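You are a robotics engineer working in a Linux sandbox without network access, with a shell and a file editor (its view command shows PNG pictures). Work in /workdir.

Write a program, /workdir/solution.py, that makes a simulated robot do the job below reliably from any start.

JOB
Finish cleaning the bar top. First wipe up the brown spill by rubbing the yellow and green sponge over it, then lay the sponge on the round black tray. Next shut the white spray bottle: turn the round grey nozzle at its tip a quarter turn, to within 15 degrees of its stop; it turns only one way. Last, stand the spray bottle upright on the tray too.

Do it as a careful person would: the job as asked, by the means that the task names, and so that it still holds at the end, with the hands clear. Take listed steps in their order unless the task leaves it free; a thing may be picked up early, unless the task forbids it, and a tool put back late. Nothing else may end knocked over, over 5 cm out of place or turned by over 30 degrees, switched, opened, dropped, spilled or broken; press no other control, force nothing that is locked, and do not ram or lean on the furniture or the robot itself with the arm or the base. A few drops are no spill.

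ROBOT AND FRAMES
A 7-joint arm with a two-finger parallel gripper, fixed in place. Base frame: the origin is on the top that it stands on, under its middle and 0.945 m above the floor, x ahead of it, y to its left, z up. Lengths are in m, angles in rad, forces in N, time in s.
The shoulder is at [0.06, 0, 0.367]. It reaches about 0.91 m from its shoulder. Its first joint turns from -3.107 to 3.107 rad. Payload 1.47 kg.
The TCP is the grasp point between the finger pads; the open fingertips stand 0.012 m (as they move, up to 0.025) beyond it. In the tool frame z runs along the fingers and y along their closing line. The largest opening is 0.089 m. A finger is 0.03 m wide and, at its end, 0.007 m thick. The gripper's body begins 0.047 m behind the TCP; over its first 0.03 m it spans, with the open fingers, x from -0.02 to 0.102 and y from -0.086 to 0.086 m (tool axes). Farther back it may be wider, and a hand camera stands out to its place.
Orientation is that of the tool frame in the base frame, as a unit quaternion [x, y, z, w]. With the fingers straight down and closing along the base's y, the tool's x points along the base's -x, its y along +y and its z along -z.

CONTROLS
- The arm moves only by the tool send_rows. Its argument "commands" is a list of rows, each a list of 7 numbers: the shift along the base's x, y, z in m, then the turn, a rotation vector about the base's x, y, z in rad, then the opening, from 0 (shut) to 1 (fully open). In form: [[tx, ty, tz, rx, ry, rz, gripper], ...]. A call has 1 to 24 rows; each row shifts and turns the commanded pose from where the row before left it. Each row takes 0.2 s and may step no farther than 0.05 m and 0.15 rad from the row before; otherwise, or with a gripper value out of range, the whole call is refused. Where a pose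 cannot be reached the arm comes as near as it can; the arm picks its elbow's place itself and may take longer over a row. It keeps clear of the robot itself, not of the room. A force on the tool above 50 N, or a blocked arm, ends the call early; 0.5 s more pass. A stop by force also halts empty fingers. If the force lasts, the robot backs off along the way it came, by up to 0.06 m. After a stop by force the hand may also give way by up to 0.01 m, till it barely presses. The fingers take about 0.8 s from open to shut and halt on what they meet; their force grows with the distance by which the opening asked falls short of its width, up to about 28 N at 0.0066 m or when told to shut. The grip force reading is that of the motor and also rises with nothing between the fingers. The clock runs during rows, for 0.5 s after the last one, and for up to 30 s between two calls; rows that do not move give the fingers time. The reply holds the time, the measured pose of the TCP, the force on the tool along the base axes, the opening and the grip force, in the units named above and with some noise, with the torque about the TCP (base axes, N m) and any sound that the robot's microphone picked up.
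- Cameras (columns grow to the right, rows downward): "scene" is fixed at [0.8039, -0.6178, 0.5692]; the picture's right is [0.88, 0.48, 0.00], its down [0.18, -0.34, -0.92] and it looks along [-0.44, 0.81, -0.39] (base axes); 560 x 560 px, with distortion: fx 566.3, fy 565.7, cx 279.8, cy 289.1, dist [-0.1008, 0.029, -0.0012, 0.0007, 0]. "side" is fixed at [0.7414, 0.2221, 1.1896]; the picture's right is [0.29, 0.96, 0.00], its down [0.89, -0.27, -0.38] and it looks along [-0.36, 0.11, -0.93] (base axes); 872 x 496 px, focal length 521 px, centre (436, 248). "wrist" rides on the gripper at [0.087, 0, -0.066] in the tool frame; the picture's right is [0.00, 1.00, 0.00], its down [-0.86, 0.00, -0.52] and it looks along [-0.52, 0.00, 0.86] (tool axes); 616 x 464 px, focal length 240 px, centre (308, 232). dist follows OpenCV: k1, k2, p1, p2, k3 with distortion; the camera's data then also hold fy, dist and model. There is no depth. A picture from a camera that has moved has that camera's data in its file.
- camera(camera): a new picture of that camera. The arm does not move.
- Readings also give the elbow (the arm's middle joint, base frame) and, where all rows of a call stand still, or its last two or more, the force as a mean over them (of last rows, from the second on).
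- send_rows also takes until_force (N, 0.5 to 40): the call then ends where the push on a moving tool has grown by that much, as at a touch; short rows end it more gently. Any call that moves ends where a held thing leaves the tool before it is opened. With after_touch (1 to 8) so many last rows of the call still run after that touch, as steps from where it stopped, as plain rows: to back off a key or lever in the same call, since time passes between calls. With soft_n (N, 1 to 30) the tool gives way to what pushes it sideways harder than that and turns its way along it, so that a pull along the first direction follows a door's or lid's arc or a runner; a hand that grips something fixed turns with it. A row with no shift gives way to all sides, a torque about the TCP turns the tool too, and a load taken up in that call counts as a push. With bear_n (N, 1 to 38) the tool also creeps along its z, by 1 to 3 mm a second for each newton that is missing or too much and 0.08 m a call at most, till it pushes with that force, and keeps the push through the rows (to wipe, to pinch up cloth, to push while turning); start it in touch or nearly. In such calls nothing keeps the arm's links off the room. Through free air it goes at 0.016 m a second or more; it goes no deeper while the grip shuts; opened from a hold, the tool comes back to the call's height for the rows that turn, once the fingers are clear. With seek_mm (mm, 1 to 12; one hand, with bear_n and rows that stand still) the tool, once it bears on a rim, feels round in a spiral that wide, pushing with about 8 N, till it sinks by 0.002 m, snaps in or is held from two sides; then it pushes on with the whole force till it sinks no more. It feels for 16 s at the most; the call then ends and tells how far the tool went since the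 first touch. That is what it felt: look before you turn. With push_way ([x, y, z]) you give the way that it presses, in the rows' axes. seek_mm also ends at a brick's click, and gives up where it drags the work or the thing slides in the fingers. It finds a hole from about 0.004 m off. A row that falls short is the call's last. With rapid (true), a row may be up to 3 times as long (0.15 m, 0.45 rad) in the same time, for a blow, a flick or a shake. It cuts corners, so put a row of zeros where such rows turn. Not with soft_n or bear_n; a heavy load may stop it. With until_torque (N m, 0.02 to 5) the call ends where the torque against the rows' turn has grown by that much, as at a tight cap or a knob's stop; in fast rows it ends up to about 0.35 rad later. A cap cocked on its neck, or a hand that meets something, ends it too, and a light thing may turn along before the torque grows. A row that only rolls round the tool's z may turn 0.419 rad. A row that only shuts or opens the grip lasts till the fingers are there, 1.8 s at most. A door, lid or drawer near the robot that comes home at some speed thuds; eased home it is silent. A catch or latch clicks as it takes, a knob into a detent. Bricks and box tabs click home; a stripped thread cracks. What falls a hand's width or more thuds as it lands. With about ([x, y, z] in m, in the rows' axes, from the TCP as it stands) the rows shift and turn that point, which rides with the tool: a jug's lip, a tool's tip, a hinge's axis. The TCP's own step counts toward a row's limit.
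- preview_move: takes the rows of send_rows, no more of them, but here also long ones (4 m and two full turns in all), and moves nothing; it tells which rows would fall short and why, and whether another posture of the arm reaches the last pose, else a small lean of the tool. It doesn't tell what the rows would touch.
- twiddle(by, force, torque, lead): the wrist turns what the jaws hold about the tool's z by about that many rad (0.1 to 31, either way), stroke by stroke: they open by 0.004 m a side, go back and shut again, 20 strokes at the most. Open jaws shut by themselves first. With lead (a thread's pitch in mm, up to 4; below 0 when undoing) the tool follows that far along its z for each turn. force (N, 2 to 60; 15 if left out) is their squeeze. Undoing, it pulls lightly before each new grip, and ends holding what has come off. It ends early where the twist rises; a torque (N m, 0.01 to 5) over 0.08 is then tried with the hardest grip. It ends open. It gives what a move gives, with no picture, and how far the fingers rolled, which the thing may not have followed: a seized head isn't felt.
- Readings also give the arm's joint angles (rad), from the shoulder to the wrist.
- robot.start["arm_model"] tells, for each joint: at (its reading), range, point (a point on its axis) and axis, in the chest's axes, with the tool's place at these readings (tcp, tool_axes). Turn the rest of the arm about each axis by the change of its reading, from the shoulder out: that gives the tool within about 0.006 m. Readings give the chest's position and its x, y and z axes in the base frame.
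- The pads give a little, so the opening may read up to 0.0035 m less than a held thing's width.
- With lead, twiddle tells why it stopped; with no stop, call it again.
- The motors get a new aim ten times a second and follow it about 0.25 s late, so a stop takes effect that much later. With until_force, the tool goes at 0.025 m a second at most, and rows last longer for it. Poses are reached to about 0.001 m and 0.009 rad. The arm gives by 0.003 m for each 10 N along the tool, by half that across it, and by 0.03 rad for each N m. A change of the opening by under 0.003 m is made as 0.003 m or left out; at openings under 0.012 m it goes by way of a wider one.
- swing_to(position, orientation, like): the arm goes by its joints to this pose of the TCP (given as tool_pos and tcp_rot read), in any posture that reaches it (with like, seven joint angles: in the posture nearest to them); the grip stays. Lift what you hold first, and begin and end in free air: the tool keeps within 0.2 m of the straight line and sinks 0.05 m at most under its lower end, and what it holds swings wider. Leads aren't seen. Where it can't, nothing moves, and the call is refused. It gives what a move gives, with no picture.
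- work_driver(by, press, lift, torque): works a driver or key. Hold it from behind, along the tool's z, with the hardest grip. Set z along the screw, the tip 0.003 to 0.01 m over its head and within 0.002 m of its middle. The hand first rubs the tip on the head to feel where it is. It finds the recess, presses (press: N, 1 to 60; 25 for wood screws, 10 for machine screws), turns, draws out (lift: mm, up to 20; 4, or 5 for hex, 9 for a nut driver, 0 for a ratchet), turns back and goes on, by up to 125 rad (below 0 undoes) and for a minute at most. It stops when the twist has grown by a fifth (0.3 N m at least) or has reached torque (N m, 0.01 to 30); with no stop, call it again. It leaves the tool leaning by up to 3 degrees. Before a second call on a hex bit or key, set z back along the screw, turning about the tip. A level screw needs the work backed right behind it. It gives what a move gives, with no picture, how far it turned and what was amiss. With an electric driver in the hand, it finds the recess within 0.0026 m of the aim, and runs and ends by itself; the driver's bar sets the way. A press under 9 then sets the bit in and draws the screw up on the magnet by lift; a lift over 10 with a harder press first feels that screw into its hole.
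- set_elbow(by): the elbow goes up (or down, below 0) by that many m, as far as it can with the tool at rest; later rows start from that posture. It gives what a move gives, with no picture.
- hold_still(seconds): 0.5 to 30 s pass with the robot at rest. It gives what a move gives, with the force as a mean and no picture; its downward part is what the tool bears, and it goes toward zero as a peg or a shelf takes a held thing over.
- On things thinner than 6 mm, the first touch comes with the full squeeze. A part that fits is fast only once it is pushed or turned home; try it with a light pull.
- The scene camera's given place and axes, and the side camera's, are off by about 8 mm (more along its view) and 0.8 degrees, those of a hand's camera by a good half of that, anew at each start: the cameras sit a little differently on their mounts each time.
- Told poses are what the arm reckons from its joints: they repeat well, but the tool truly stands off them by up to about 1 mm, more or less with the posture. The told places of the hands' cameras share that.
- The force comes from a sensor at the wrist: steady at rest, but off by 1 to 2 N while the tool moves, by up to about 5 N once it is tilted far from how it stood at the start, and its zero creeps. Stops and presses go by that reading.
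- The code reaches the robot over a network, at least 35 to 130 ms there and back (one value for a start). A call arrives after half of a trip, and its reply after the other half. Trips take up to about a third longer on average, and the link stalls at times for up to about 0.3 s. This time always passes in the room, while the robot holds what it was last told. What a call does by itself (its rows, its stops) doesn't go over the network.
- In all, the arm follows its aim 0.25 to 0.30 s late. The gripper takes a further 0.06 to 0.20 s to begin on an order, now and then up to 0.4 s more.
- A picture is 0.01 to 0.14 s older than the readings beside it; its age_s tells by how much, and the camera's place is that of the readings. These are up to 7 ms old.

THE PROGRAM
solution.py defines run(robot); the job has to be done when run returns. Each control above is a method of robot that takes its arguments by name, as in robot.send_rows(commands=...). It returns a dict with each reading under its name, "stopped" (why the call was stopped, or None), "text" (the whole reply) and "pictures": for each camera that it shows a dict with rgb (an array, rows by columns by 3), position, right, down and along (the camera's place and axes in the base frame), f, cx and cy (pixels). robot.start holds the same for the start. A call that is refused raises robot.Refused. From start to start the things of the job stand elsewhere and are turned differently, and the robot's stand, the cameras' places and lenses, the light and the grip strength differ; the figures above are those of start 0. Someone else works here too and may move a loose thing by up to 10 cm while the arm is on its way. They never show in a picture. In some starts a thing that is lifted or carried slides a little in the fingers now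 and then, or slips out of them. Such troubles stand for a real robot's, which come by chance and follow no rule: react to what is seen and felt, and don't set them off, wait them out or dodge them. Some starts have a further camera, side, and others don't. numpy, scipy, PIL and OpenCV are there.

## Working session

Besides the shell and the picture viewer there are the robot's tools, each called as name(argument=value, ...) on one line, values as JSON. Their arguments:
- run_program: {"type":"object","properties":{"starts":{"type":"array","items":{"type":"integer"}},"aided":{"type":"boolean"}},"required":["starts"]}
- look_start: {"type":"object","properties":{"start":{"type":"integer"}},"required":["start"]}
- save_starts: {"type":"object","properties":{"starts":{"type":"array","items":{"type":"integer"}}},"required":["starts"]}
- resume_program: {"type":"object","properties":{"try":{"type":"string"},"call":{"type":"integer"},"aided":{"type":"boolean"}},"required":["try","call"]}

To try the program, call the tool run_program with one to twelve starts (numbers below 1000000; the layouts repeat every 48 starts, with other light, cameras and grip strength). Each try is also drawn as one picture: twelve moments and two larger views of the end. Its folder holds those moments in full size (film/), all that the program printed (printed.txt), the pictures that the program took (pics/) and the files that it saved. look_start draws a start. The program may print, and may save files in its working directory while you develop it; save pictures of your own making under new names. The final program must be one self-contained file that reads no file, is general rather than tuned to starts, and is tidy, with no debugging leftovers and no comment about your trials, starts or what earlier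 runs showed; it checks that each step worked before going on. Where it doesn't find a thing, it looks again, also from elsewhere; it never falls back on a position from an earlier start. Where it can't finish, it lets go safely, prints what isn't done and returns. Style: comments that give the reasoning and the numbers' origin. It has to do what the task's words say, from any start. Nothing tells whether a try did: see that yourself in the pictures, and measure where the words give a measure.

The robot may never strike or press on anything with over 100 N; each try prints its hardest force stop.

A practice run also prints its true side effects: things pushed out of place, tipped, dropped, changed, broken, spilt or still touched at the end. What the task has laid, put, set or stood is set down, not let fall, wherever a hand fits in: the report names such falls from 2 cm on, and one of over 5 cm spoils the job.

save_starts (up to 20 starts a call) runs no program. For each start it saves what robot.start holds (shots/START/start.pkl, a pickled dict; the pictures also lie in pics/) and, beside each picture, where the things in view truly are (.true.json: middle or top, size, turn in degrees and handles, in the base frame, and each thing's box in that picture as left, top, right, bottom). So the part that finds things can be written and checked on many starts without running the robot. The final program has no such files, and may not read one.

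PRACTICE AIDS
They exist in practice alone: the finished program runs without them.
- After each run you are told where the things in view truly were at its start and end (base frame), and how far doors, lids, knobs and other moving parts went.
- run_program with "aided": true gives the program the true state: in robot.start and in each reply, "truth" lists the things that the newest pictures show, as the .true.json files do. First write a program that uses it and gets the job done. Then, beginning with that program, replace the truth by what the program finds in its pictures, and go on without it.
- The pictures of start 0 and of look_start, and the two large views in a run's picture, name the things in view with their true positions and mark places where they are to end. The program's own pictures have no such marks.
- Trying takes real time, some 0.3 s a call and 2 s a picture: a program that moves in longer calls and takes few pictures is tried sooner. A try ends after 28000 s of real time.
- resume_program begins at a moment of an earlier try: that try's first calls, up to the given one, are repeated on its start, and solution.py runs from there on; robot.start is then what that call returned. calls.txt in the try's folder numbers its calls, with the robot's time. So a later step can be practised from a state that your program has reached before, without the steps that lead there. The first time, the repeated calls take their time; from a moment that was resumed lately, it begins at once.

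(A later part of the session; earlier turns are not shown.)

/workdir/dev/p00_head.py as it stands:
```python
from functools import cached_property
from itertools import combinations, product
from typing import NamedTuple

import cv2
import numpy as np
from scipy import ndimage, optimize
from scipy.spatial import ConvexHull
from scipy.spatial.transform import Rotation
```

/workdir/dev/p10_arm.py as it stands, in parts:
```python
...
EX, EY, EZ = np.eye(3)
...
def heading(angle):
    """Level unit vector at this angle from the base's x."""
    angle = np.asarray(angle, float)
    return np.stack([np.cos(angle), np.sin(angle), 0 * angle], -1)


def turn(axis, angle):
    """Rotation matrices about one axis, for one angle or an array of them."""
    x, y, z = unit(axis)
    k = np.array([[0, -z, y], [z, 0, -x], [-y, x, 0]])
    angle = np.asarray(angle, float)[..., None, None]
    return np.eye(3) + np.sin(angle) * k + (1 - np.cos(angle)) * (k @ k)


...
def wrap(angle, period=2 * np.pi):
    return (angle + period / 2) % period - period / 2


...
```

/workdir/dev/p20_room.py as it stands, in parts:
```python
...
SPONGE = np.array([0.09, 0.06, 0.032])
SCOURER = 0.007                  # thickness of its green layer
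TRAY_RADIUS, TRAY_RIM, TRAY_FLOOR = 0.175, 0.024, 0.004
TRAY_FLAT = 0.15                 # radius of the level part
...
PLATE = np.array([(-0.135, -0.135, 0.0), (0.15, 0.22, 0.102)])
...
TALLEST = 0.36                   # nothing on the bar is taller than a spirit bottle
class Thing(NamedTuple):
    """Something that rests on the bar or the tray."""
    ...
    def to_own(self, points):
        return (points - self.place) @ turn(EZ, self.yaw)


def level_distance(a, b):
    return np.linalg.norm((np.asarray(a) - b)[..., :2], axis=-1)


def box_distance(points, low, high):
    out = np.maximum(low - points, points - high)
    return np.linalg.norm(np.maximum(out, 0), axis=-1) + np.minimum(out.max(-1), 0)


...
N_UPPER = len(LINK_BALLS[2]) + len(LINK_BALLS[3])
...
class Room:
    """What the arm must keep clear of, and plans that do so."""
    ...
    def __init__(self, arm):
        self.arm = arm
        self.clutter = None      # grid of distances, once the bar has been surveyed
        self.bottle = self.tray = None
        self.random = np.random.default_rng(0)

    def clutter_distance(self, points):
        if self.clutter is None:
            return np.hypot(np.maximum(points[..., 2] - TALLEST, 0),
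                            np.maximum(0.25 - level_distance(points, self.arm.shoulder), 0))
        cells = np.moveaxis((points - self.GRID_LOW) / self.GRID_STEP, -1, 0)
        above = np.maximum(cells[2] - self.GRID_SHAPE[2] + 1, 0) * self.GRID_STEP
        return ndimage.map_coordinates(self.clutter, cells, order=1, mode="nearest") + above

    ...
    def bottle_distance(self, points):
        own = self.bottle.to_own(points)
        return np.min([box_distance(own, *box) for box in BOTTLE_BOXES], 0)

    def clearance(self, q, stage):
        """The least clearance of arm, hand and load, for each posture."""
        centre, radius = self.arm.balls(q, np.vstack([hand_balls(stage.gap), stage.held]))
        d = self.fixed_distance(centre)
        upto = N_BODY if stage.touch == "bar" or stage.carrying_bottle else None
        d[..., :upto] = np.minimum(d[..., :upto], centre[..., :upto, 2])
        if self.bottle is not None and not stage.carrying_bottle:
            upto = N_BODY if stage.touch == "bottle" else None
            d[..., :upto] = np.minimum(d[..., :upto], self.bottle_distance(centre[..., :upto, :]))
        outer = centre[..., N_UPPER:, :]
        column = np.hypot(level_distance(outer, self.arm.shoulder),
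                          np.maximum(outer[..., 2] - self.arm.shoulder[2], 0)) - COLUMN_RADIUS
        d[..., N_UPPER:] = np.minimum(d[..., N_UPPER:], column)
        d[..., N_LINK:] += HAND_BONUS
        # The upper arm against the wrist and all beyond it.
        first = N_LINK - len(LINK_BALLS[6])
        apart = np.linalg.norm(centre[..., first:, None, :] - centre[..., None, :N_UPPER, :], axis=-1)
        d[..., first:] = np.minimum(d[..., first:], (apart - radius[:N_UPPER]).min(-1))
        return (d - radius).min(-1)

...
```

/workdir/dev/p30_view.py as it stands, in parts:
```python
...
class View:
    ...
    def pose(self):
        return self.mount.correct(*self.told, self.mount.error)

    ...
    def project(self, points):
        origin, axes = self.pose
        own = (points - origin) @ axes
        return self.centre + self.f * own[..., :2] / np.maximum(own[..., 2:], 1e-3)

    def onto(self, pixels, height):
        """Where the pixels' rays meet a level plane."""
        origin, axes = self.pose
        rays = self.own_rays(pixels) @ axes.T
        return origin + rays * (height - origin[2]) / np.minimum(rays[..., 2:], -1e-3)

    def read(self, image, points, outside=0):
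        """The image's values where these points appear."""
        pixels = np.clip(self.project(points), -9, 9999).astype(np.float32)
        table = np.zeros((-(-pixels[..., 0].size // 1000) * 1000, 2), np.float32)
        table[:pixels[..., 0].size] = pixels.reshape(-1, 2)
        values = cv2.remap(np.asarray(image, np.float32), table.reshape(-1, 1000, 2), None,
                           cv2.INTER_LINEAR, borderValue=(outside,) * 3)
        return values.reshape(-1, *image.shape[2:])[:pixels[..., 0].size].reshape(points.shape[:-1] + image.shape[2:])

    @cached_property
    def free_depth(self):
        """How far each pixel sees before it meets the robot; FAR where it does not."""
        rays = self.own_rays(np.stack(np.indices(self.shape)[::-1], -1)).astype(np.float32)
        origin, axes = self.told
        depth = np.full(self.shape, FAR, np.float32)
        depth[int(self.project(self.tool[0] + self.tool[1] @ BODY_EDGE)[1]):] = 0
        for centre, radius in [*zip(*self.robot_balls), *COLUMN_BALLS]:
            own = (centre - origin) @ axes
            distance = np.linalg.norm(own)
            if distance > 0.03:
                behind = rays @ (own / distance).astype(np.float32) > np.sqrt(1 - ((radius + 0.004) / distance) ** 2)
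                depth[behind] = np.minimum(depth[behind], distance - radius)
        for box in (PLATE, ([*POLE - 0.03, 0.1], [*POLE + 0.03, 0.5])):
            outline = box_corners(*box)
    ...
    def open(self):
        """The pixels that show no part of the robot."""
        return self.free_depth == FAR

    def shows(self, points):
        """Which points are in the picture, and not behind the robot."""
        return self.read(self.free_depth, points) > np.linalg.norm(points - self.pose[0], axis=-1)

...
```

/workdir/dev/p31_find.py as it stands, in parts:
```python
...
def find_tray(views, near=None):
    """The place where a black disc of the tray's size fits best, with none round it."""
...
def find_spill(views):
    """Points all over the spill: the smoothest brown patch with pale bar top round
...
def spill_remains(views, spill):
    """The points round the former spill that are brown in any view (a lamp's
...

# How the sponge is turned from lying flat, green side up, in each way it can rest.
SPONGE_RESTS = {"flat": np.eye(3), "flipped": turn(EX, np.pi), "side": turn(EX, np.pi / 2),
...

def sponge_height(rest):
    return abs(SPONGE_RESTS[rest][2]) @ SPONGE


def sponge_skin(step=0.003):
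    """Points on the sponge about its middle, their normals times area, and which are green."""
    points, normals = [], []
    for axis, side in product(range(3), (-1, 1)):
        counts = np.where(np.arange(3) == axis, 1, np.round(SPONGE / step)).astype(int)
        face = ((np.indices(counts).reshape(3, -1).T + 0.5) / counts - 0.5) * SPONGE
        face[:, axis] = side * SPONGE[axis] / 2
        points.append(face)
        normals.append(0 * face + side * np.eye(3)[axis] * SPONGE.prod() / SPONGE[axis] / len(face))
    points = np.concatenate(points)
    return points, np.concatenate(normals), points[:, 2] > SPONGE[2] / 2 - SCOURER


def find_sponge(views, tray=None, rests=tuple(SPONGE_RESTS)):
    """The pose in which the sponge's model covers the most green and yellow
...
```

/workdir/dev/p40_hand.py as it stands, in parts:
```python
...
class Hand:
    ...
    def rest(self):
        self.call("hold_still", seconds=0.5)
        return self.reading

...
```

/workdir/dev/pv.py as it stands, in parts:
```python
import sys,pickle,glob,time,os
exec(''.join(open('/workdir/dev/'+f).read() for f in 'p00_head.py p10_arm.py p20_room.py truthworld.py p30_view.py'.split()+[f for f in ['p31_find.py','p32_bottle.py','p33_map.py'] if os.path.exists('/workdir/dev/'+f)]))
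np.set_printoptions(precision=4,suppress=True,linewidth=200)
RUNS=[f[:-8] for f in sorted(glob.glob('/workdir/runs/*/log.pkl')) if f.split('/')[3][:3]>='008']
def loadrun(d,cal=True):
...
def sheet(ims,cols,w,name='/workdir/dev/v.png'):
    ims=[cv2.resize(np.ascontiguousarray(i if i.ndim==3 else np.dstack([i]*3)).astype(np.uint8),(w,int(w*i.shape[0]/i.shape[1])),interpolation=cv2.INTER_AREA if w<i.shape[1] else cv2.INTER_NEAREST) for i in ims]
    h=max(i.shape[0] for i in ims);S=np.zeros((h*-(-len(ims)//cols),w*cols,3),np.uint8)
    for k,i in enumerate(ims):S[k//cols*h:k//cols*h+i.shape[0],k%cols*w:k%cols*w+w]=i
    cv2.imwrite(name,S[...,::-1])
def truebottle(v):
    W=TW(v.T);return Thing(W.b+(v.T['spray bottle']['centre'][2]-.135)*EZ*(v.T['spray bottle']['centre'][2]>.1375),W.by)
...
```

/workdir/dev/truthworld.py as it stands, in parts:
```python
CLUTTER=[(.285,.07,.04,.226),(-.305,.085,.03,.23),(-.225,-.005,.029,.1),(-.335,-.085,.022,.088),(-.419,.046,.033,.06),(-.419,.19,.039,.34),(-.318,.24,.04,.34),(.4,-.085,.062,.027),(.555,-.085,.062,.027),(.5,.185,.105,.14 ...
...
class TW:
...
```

View /workdir/dev/v.png

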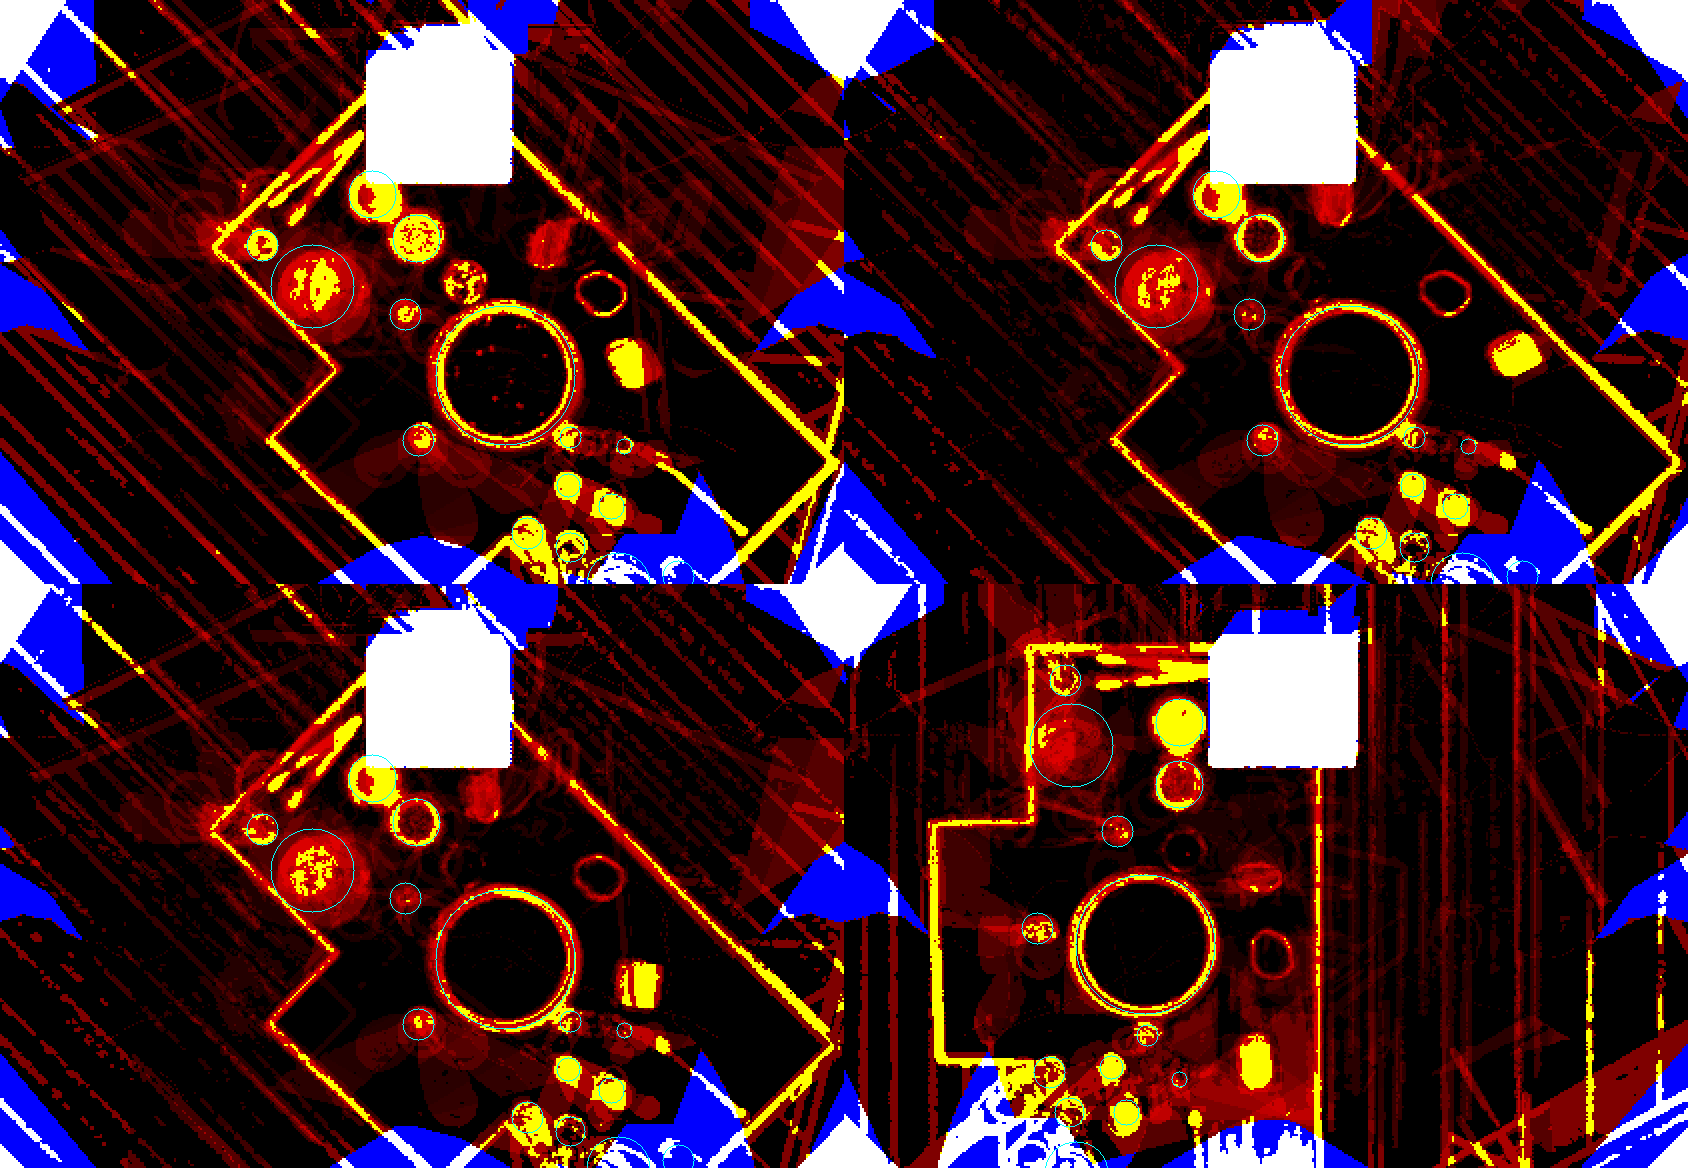

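```bash
cd /workdir/dev; cat > p33_map.py <<'E'

# ---------------------------------------------------------------- mapping the rest

def plain_margins(view, tray):
    """For each pixel, how many pixels away the nearest one is that does not show
    bare bar top or spill; and the same for bare tray or floor. Clear glass and
    polished steel take on these colours, but give themselves away by their edges."""
    light, a, b = view.tints
    even = cv2.morphologyEx(light, cv2.MORPH_GRADIENT, np.ones((3, 3))) < 0.12 * (light + 0.3)
    ground = view.onto(np.stack(np.indices(view.shape)[::-1], -1), TRAY_RIM)
    pale = (light > 0.55) & (abs(a) < 0.17) & (abs(b) < 0.2) | (view.brown > 0.3)
    dark = np.where(level_distance(ground, tray.place) < TRAY_RADIUS, view.black > 0.5,
                    (light < 0.6) & (a + b < -0.05) & (a > -0.45) & (b > -0.4))
    return np.dstack([ndimage.distance_transform_edt(kind & even & view.open) for kind in (pale, dark)])


def map_clutter(views, room, sponge, spill):
    """A grid of distances to the other things on the bar. A cell is empty if some
    view looks through it at a bare surface. High up, few views cross, so what
    is left there counts only above a footprint."""
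    step = Room.GRID_STEP
    cells = Room.GRID_LOW + step * np.stack(np.indices((*Room.GRID_SHAPE[:2], int(TALLEST / step))), -1)
    ground = cells[:, :, 0] + 0.006 * EZ
    left, looks = np.ones(cells.shape[:3], bool), np.zeros(cells.shape[:3], np.uint8)
    seen, bare, pale = np.zeros((3, *ground.shape[:2]))
    for view in views:
        margins = plain_margins(view, room.tray)
        half_cell = 0.7 * step * view.f / np.linalg.norm(cells - view.pose[0], axis=-1)
        left &= view.read(margins.max(-1), cells) < half_cell
        looks += view.read(view.open, cells) > 0.99
        seen += view.read(view.open, ground) > 0.99
        bare += view.read(margins.max(-1), ground) > 1.5
        pale += view.read(margins[..., 0], ground) > 1.5

    def near(mask, distance):
        return ndimage.distance_transform_edt(~mask) * step <= distance

    # The bar is where the ground is pale, with gaps up to 0.16 m wide closed.
    bar = ndimage.binary_fill_holes(~near(~near(pale > np.maximum(0.6 * seen, 1), 0.08), 0.08))
    known = ((room.bottle_distance(ground + 0.05 * EZ) < 0.015) | (box_distance(ground, *PLATE) < 0.015)
             | (box_distance(sponge.to_own(ground), -SPONGE / 2, SPONGE / 2) < 0.025)
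             | (level_distance(ground, room.tray.place) < TRAY_RADIUS + 0.018))
    known[tuple(np.round((spill - Room.GRID_LOW)[:, :2] / step).astype(int).T)] = True
    covered = np.where(known, 0, 1 - bare / np.maximum(seen, 1))
    footprint = (ndimage.gaussian_filter(covered, 1) > 0.5) & (~near(~bar, 0.02) | (seen < 2))
    solid = left & (near(footprint, 0.03)[..., None] | (looks >= 4) & (cells[..., 2] < 0.12) & bar[..., None])
    solid &= (room.bottle_distance(cells) > 0.02) & ~known[..., None]
    height = (solid * cells[..., 2]).max(-1)
    # A glass's rim may be lost in part: its footprint gets the height of the rest.
    height = np.maximum(height, footprint * ndimage.maximum_filter(height, 5))
    global DBG;DBG=height,footprint,bar
    filled = (step * np.arange(Room.GRID_SHAPE[2]) <= height[..., None]) & (height[..., None] > 0.025)
    return (step * ndimage.distance_transform_edt(~filled)).astype(np.float32)

E
cat > c20.py <<'E'
import pv
from pv import *
ims=[]
for s in sys.argv[1:]:
    A,M,V=loadrun(s);V=V[:10];W=TW(V[0].T);R=Room(A);R.tray=find_tray(V);R.bottle=truebottle(V[0]);t=time.time();R.clutter=map_clutter(V,R,Thing(W.s,W.sy),find_spill(V));t=time.time()-t
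    H,F,B=pv.DBG
    I=cv2.applyColorMap((H*680).astype(np.uint8),cv2.COLORMAP_TURBO)[...,::-1]*(H>0)[...,None]+((H==0)&B)[...,None]*70
    I=cv2.resize(I.astype(np.uint8),None,fx=3,fy=3,interpolation=0);o=[]
    for x,y,r,h in CLUTTER+[(0,0,.175,0)]:
        p=(W.o+W.R@[x,y,0]-Room.GRID_LOW)*300+1;cv2.circle(I,(int(p[1]),int(p[0])),int(r*300),(255,255,255),1)
        P=W.o+W.R@[x,y,h]+r*heading(np.arange(12)*np.pi/6);o.append(int(R.clutter_distance(P).max()*1e3) if P[:,0].max()<1.1 else -1)
    print(s,'%.1f'%t,o[:-1]);ims.append(I)
sheet(ims,3,633)
E
OMP_NUM_THREADS=1 python3 c20.py 0 2 54 83 86 56 52 53 3
```

```text
0 3.2 [5, 0, 0, 0, 0, -1, 31, 0, 40, 103, 33, 17, -1, -1]
2 3.2 [8, 0, 6, 0, 0, -1, 20, 1, 40, 125, 19, 22, -1, -1]
54 3.0 [8, 0, 6, 5, 0, -1, 5, 1, 40, 46, 20, 20, -1, -1]
83 2.8 [9, 0, 3, 0, 0, 0, 3, 6, 8, 100, 11, 11, -1, -1]
86 2.9 [7, 3, 3, 0, 0, -1, 40, 1, 40, 104, 19, 11, -1, -1]
56 2.9 [5, 3, 0, 6, 0, -1, 48, 0, 40, 103, 39, 10, -1, -1]
52 3.0 [3, 1, 15, 2, 0, 14, 15, 0, 0, -1, -1, 11, 44, 49]
53 2.9 [0, 0, 9, 3, 1, 3, 22, 0, -1, -1, -1, 9, 39, 28]
3 2.9 [5, 0, 3, 2, 0, 3, 6, 2, 5, 117, 36, 11, -1, -1]
```

View /workdir/dev/v.png

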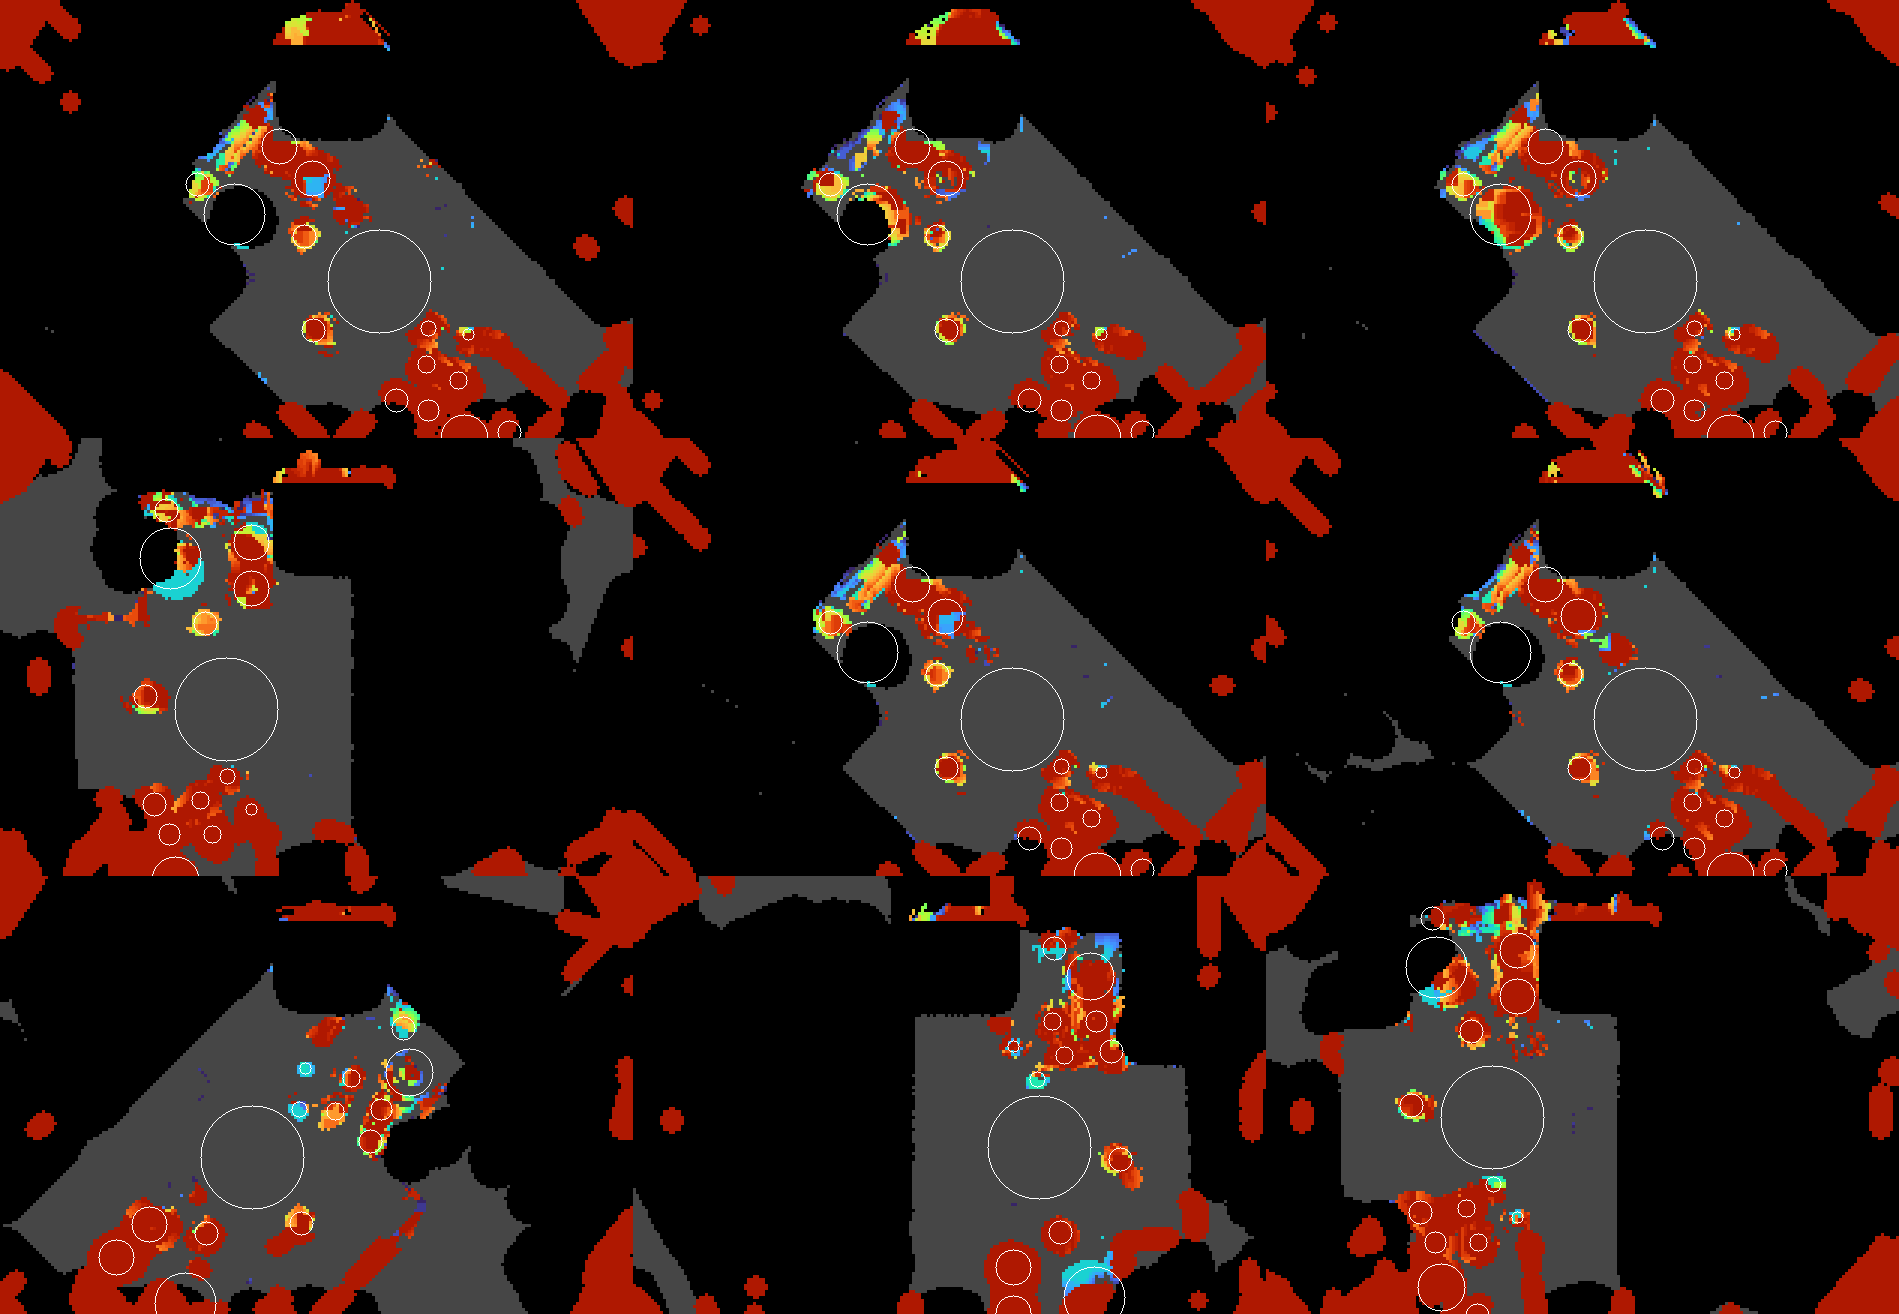

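```bash
cd /workdir/dev; python3 - <<'E'
s=open('p33_map.py').read()
a=s.index('def map_clutter')
s=s[:a]+'''def near(mask, distance):
    """The cells of the map within this distance of a marked one."""
    return ndimage.distance_transform_edt(~mask) * Room.GRID_STEP <= distance


def map_clutter(views, room, sponge, spill):
    """A grid of distances to the other things on the bar. A cell is empty if some
    view looks through it at a bare surface. Of the rest, those count that are
    built up from a footprint, and those above one that account for what nothing
    else does in the pictures, like the rim of a clear glass."""
    step = Room.GRID_STEP
    cells = Room.GRID_LOW + step * np.stack(np.indices((*Room.GRID_SHAPE[:2], int(TALLEST / step))), -1)
    ground = cells[:, :, 0] + 0.006 * EZ
    margins = [plain_margins(view, room.tray) for view in views]
    seen = sum(view.shows(ground) for view in views)
    bare = sum(view.read(margin, ground) > 1.5 for view, margin in zip(views, margins))
    known = ((room.bottle_distance(ground + 0.05 * EZ) < 0.015) | (box_distance(ground, *PLATE) < 0.015)
             | (box_distance(sponge.to_own(ground), -SPONGE / 2, SPONGE / 2) < 0.025)
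             | (level_distance(ground, room.tray.place) < TRAY_RADIUS + 0.018))
    known[tuple(np.round((spill - Room.GRID_LOW)[:, :2] / step).astype(int).T)] = True
    covered = np.where(known, 0, 1 - bare / np.maximum(seen, 1))
    footprint = ndimage.gaussian_filter(covered, SG) > FT

    def carved(view, margin, points):
        return view.read(margin, points) > 0.7 * step * view.f / np.linalg.norm(points - view.pose[0], axis=-1)

    maybe = near(footprint, 0.03) & ~known
    votes = np.full(cells.shape[:3], len(views))
    votes[maybe] = sum(carved(view, margin, cells[maybe]) for view, margin in zip(views, margins))
    solid, layer = np.zeros(votes.shape, bool), footprint
    for k in range(1, solid.shape[2]):
        # Things widen upwards by one in three at most.
        layer = solid[..., k] = (layer if k % 3 else near(layer, step)) & (votes[..., k] == 0)
    loose = (votes <= 1) & ~solid & (room.bottle_distance(cells) > 0.03)
    support = -2 * votes[loose]
    for view, margin in zip(views, margins):
        told = np.zeros(view.shape, np.uint8)
        u, v = np.round(view.project(cells[solid | (known[..., None] & (cells[..., 2] < 0.035))])).astype(int).T
        inside = (u >= 0) & (v >= 0) & (u < view.shape[1]) & (v < view.shape[0])
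        told[v[inside], u[inside]] = 1
        untold = view.open & (ndimage.distance_transform_edt(told == 0) > 4)
        support += (view.read(untold, cells[loose]) > 0.5) & ~carved(view, margin, cells[loose])
    H0=(solid * cells[..., 2]).max(-1)
    solid[loose] = support >= SUP
    height = (solid * cells[..., 2]).max(-1)
    global DBG;DBG=height,H0,footprint
    filled = (step * np.arange(Room.GRID_SHAPE[2]) <= height[..., None]) & (height[..., None] > 0.025)
    return (step * ndimage.distance_transform_edt(~filled)).astype(np.float32)
SG=1;FT=.5;SUP=3
'''
s=s.replace("np.dstack([ndimage.distance_transform_edt(kind & even & view.open) for kind in (pale, dark)])","ndimage.distance_transform_edt((pale | dark) & even & view.open)")
open('p33_map.py','w').write(s)
s=open('c20.py').read()
s=s.replace("    H,F,B=pv.DBG\n","    H1,H0,B=pv.DBG\n    for H in (H0,H1):\n")
L=s.split('\n');i=L.index("    for H in (H0,H1):")
for k in range(i+1,i+7):L[k]='    '+L[k]
s='\n'.join(L).replace("sheet(ims,3,633)","sheet([i[:,100:-100] for i in ims],4,433)")
open('c20.py','w').write(s)
E
OMP_NUM_THREADS=1 python3 c20.py 0 2 54 83 52 53
```

```text
0 2.3 [15, 12, 10, 11, 13, -1, 0, 14, 40, 34, 35, 26, -1, -1]
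0 2.3 [15, 12, 10, 11, 13, -1, 0, 14, 40, 34, 35, 26, -1, -1]
2 2.0 [8, 15, 23, 15, 13, -1, 7, 22, 40, 52, 36, 30, -1, -1]
2 2.0 [8, 15, 23, 15, 13, -1, 7, 22, 40, 52, 36, 30, -1, -1]
54 2.0 [8, 17, 21, 10, 13, -1, 2, 21, 40, 42, 38, 27, -1, -1]
54 2.0 [8, 17, 21, 10, 13, -1, 2, 21, 40, 42, 38, 27, -1, -1]
83 2.0 [6, 0, 13, 7, 10, 13, 25, 34, 18, 50, 38, 27, -1, -1]
83 2.0 [6, 0, 13, 7, 10, 13, 25, 34, 18, 50, 38, 27, -1, -1]
52 2.1 [49, 16, 25, 2, 15, 29, 35, 23, 11, -1, -1, 22, 44, 47]
52 2.1 [49, 16, 25, 2, 15, 29, 35, 23, 11, -1, -1, 22, 44, 47]
53 2.1 [39, 14, 9, 5, 14, 78, 52, 8, -1, -1, -1, 23, 53, 59]
53 2.1 [39, 14, 9, 5, 14, 78, 52, 8, -1, -1, -1, 23, 53, 59]
```

View /workdir/dev/v.png

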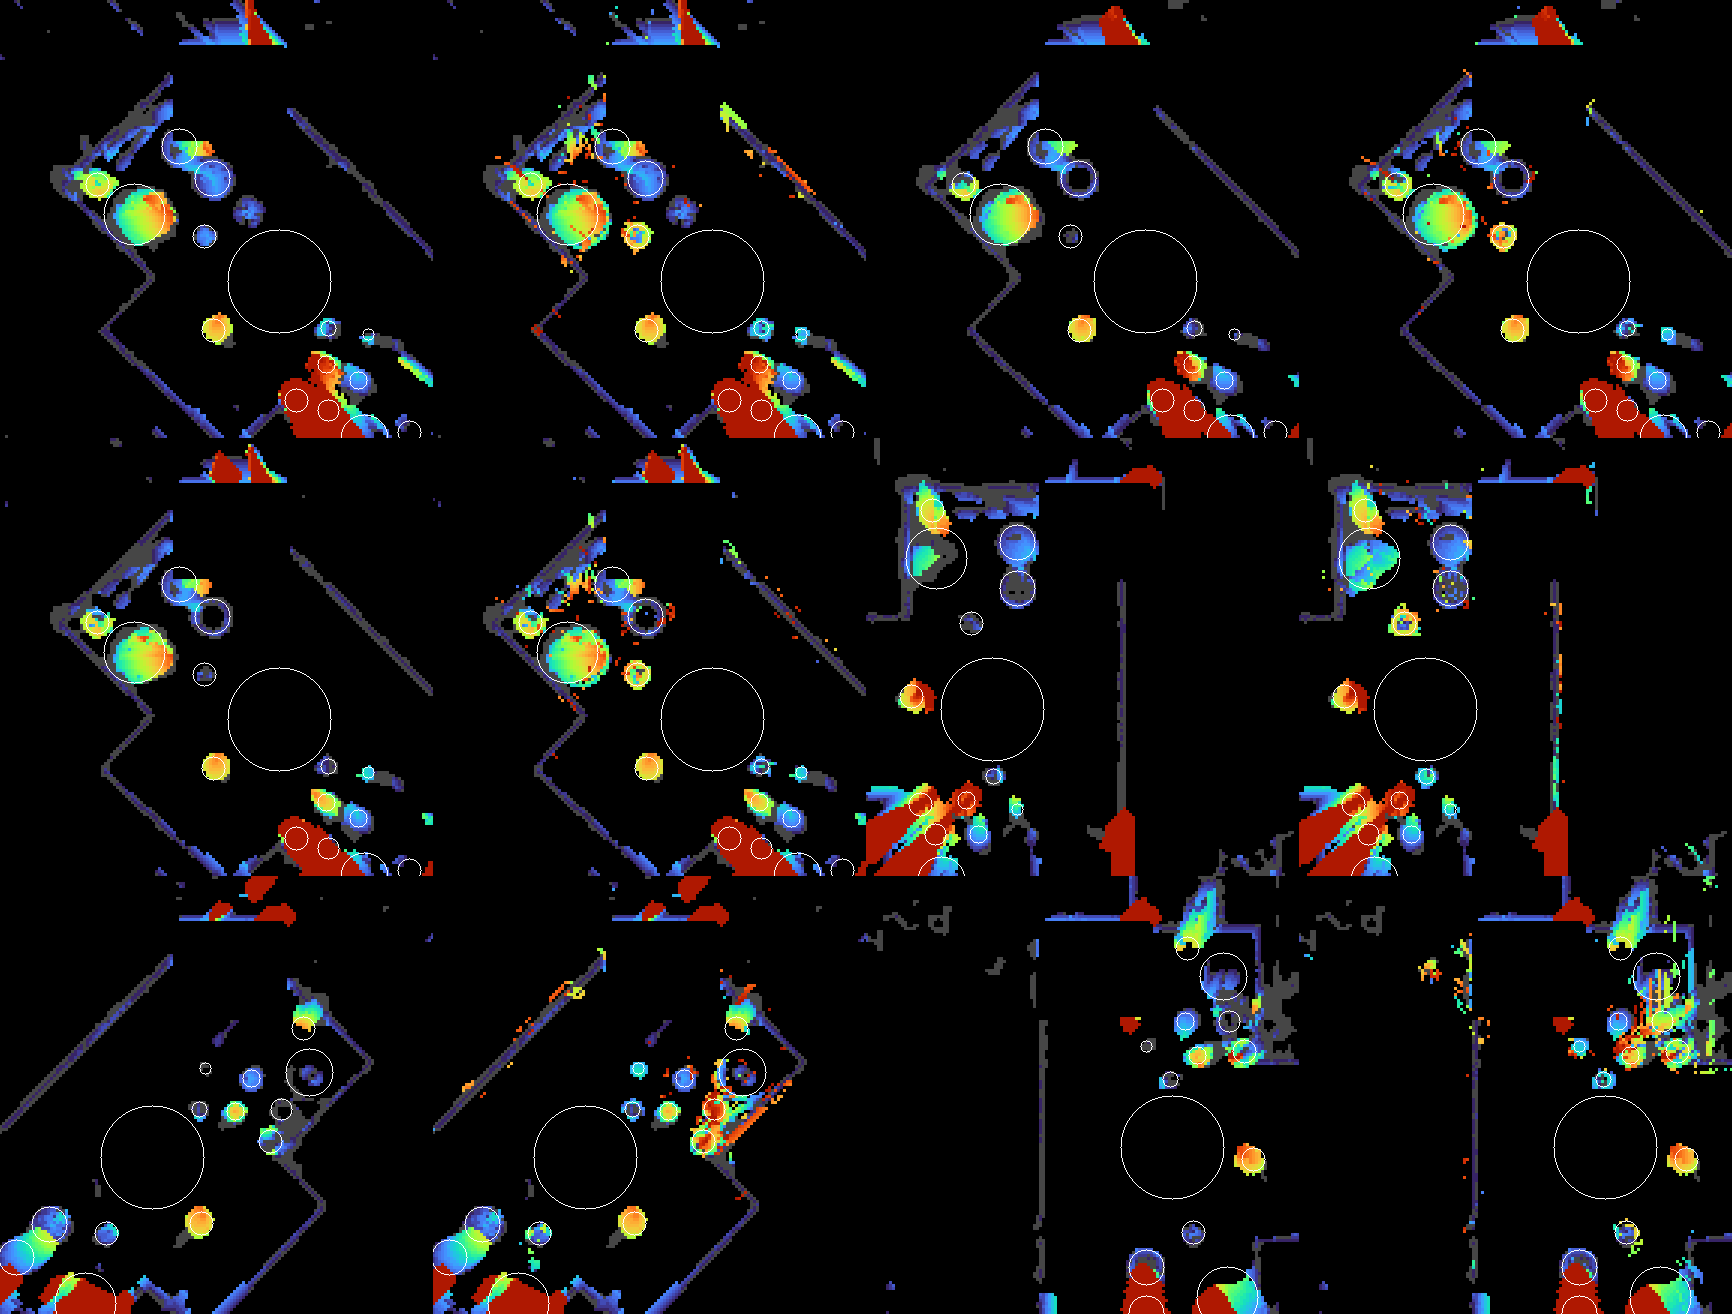

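```bash
cd /workdir/dev; cat > p33_map.py <<'E'

# ---------------------------------------------------------------- mapping the rest

def bare_margins(view, tray):
    """For each pixel, how many pixels away the nearest one is that does not show
    bare bar top, spill, tray or floor. Clear glass and polished steel take on
    these colours, but give themselves away by their edges."""
    light, a, b = view.tints
    even = cv2.morphologyEx(light, cv2.MORPH_GRADIENT, np.ones((3, 3))) < 0.12 * (light + 0.3)
    below = view.onto(np.stack(np.indices(view.shape)[::-1], -1), TRAY_RIM)
    pale = (light > 0.55) & (abs(a) < 0.17) & (abs(b) < 0.2) | (view.brown > 0.3)
    dark = np.where(level_distance(below, tray.place) < TRAY_RADIUS, view.black, view.floor) > 0.5
    return ndimage.distance_transform_edt((pale | dark) & even & view.open)


def near(mask, distance):
    """The cells of the map within this distance of a marked one."""
    return ndimage.distance_transform_edt(~mask) * Room.GRID_STEP <= distance


def map_clutter(views, room, spill):
    """A grid of distances to the other things on the bar. A cell is empty if a
    view looks through it at a bare surface. Of the rest, those count that rise
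    from a footprint, and those above one that account for what nothing else in
    the pictures does, like the rim of a clear glass."""
    step = Room.GRID_STEP
    cells = Room.GRID_LOW + step * np.stack(np.indices((*Room.GRID_SHAPE[:2], int(TALLEST / step))), -1)
    ground = cells[:, :, 0] + 0.006 * EZ
    margins = [bare_margins(view, room.tray) for view in views]
    floor, seen = votes(views, "floor", ground)
    bare = sum(view.read(margin, ground) > 1.5 for view, margin in zip(views, margins))
    known = ((room.bottle_distance(ground + 0.05 * EZ) < 0.015) | (box_distance(ground, *PLATE) < 0.015)
             | (room.sponge_distance(ground) < 0.025) | (level_distance(ground, room.tray.place) < TRAY_RADIUS + 0.018))
    known[tuple(np.round((spill - Room.GRID_LOW)[:, :2] / step).astype(int).T)] = True
    footprint = ndimage.gaussian_filter(np.where(known, 0, 1 - bare / np.maximum(seen, 1)), 1) > 0.5

    def emptied(view, margin, points):
        half_cell = 0.7 * step * view.f / np.linalg.norm(points - view.pose[0], axis=-1)
        return view.read(margin, points) > half_cell

    maybe = near(footprint, 0.03) & ~known
    against = np.full(cells.shape[:3], len(views))
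    against[maybe] = sum(emptied(view, margin, cells[maybe]) for view, margin in zip(views, margins))
    solid, layer = np.zeros(against.shape, bool), footprint
    for k in range(1, solid.shape[2]):
        # Things widen upwards by one in three at most.
        layer = solid[..., k] = (layer if k % 3 else near(layer, step)) & (against[..., k] == 0)
    solid &= room.bottle_distance(cells) > 0.02

    # The bar's own edge looks like a footprint, but has no glass above it.
    inland = ~near(ndimage.binary_opening(floor > 0.7 * seen + 0.1, iterations=3), 0.07)
    loose = (against <= 1) & ~solid & inland[..., None] & (room.bottle_distance(cells) > 0.03)
    looks, support = 0, -2 * against[loose]
    for view, margin in zip(views, margins):
        drawn = np.zeros(view.shape, bool)
        pixels = np.round(view.project(cells[solid | known[..., None] & (cells[..., 2] < 0.035)])).astype(int)
        drawn[tuple(pixels[((pixels >= 0) & (pixels < view.shape[::-1])).all(1)].T[::-1])] = True
        unexplained = view.open & (ndimage.distance_transform_edt(~drawn) > 4)
        support += (view.read(unexplained, cells[loose]) > 0.5) & ~emptied(view, margin, cells[loose])
        looks += view.shows(cells[loose])
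    loose[loose] = support >= np.clip(looks - 1, 2, 3)
    groups, _ = ndimage.label(loose, np.ones((3, 3, 3)))
    H0=(solid * cells[..., 2]).max(-1)
    solid |= loose & (np.bincount(groups.ravel())[groups] >= 8)

    height = (solid * cells[..., 2]).max(-1, keepdims=True)
    global DBG;DBG=height[...,0],H0,footprint
    filled = (step * np.arange(Room.GRID_SHAPE[2]) <= height) & (height > 0.025)
    return step * ndimage.distance_transform_edt(~filled)

E
python3 - <<'E'
s=open('p30_view.py').read()
s=s.replace('''    @cached_property
    def edge_layers''','''    @cached_property
    def floor(self):
        light, a, b = self.tints
        return (light < 0.6) & (a + b < -0.05) & (a > -0.45) & (b > -0.4)

    @cached_property
    def edge_layers''')
open('p30_view.py','w').write(s)
s=open('p20_room.py').read()
s=s.replace("self.bottle = self.tray = None","self.bottle = self.sponge = self.tray = None")
s=s.replace('''    def clearance(self''','''    def sponge_distance(self, points):
        size = sponge_size(self.sponge.rest)
        return box_distance(self.sponge.to_own(points), size * [-0.5, -0.5, 0], size * [0.5, 0.5, 1])

    def clearance(self''')
s=s.replace('''        outer = centre[..., N_UPPER:, :]''','''        if self.sponge is not None and not stage.touch and not len(stage.held):
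            d = np.minimum(d, self.sponge_distance(centre))
        outer = centre[..., N_UPPER:, :]''')
s=s.replace('''TRAY_RADIUS, TRAY_RIM''','''# How it is turned from lying flat, green side up, in each way that it can rest.
SPONGE_RESTS = {"flat": np.eye(3), "flipped": turn(EX, np.pi), "side": turn(EX, np.pi / 2),
                "end": turn(EY, np.pi / 2) @ turn(EX, np.pi / 2)}
TRAY_RADIUS, TRAY_RIM''',1)
s=s.replace('''def level_distance''','''def sponge_size(rest):
    return abs(SPONGE_RESTS[rest]) @ SPONGE


def level_distance''')
open('p20_room.py','w').write(s)
s=open('p31_find.py').read()
a=s.index('# How the sponge is turned');b=s.index('def sponge_skin')
s=s[:a]+s[b:]
s=s.replace("sponge_height(rest)","sponge_size(rest)[2]")
open('p31_find.py','w').write(s)
s=open('c20.py').read()
s=s.replace("t=time.time();R.clutter=map_clutter(V,R,Thing(W.s,W.sy),find_spill(V))","R.sponge=Thing(W.s,W.sy);t=time.time();R.clutter=map_clutter(V,R,find_spill(V))").replace("for H in (H0,H1)","for H in (H1,)")
open('c20.py','w').write(s)
E
cat > c22.py <<'E'
import pv
from pv import *
for d in RUNS[int(sys.argv[1])::2]:
    A,M,V=loadrun(d);W=TW(V[9].T);tr=find_tray(V[:10]);sp=find_spill(V[:10]);o=[d[-7:]]
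    for v in V:
        W=TW(v.T)
        if 'see_sponge' in v.who:
            t=time.time();s=find_sponge([v],tr);o.append('S(%s)'%(s and '%s %.0f %.0f %d'%(s.rest,*(s.place-W.s)[:2]*1e3,np.degrees(wrap(s.yaw-W.sy,np.pi)))))
        if 'see_tray' in v.who:
            s=find_tray([v],tr);o.append('T(%s)'%(s and '%.0f %.0f'%tuple((s.place-W.o)[:2]*1e3)))
            for dd in ([.06,0,0],[0,-.08,0]):
                s=find_tray([v],Thing(tr.place+dd));o.append('t(%s)'%(s and '%.0f %.0f'%tuple((s.place-W.o)[:2]*1e3)))
    P,sh=spill_remains([v for v in V if 'spill_left' in v.who],sp);P2,sh2=spill_remains(V[7:10],sp)
    print(*o,'left',len(P),round(sh,2),len(P2),flush=True)
E
export OMP_NUM_THREADS=1; python3 c22.py 0 > o0.txt & python3 c22.py 1 > o1.txt; wait; cat o0.txt o1.txt;  python3 c20.py 0 2 54 83 52 53 86 56 3 1 55 57
```

```text
0 2.8 [15, 12, 10, 8, 13, -1, 0, 15, 40, 52, 35, 26, -1, -1]
2 2.5 [8, 15, 48, 3, 13, -1, 7, 38, 41, 52, 42, 30, -1, -1]
54 2.3 [8, 17, 47, 10, 13, -1, 2, 39, 40, 52, 42, 27, -1, -1]
83 2.4 [5, 0, 13, 14, 10, 13, 25, 34, 18, 50, 38, 27, -1, -1]
52 2.6 [15, 16, 25, 2, 15, 29, 35, 23, 11, -1, -1, 22, 44, 65]
53 2.5 [30, 14, 9, 5, 15, 50, 50, 16, -1, -1, -1, 23, 53, 41]
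86 2.5 [7, 15, 20, 8, 12, -1, 0, 15, 41, 54, 42, 26, -1, -1]
56 2.5 [21, 15, 7, 8, 12, -1, 0, 11, 41, 50, 43, 25, -1, -1]
3 2.6 [6, 15, 9, 17, 13, 34, 36, 34, 9, 52, 35, 25, -1, -1]
1 2.6 [5, 13, 12, 6, 12, -1, 0, 20, 41, 49, 36, 25, -1, -1]
55 2.6 [16, 16, 17, 7, 15, 29, 34, 29, 16, -1, -1, 25, 44, 71]
57 2.6 [7, 22, 13, 4, 13, 30, 29, 33, 16, -1, -1, 27, 41, 67]Traceback (most recent call last):
  File "/workdir/dev/c22.py", line 13, in <module>
    P,sh=spill_remains([v for v in V if 'spill_left' in v.who],sp);P2,sh2=spill_remains(V[7:10],sp)
         ~~~~~~~~~~~~~^^^^^^^^^^^^^^^^^^^^^^^^^^^^^^^^^^^^^^^^^^^^
  File "<string>", line 746, in spill_remains
  File "<string>", line 686, in level_grid
ValueError: too many values to unpack (expected 2)
Traceback (most recent call last):
  File "/workdir/dev/c22.py", line 13, in <module>
    P,sh=spill_remains([v for v in V if 'spill_left' in v.who],sp);P2,sh2=spill_remains(V[7:10],sp)
         ~~~~~~~~~~~~~^^^^^^^^^^^^^^^^^^^^^^^^^^^^^^^^^^^^^^^^^^^^
  File "<string>", line 746, in spill_remains
  File "<string>", line 686, in level_grid
ValueError: too many values to unpack (expected 2)
```

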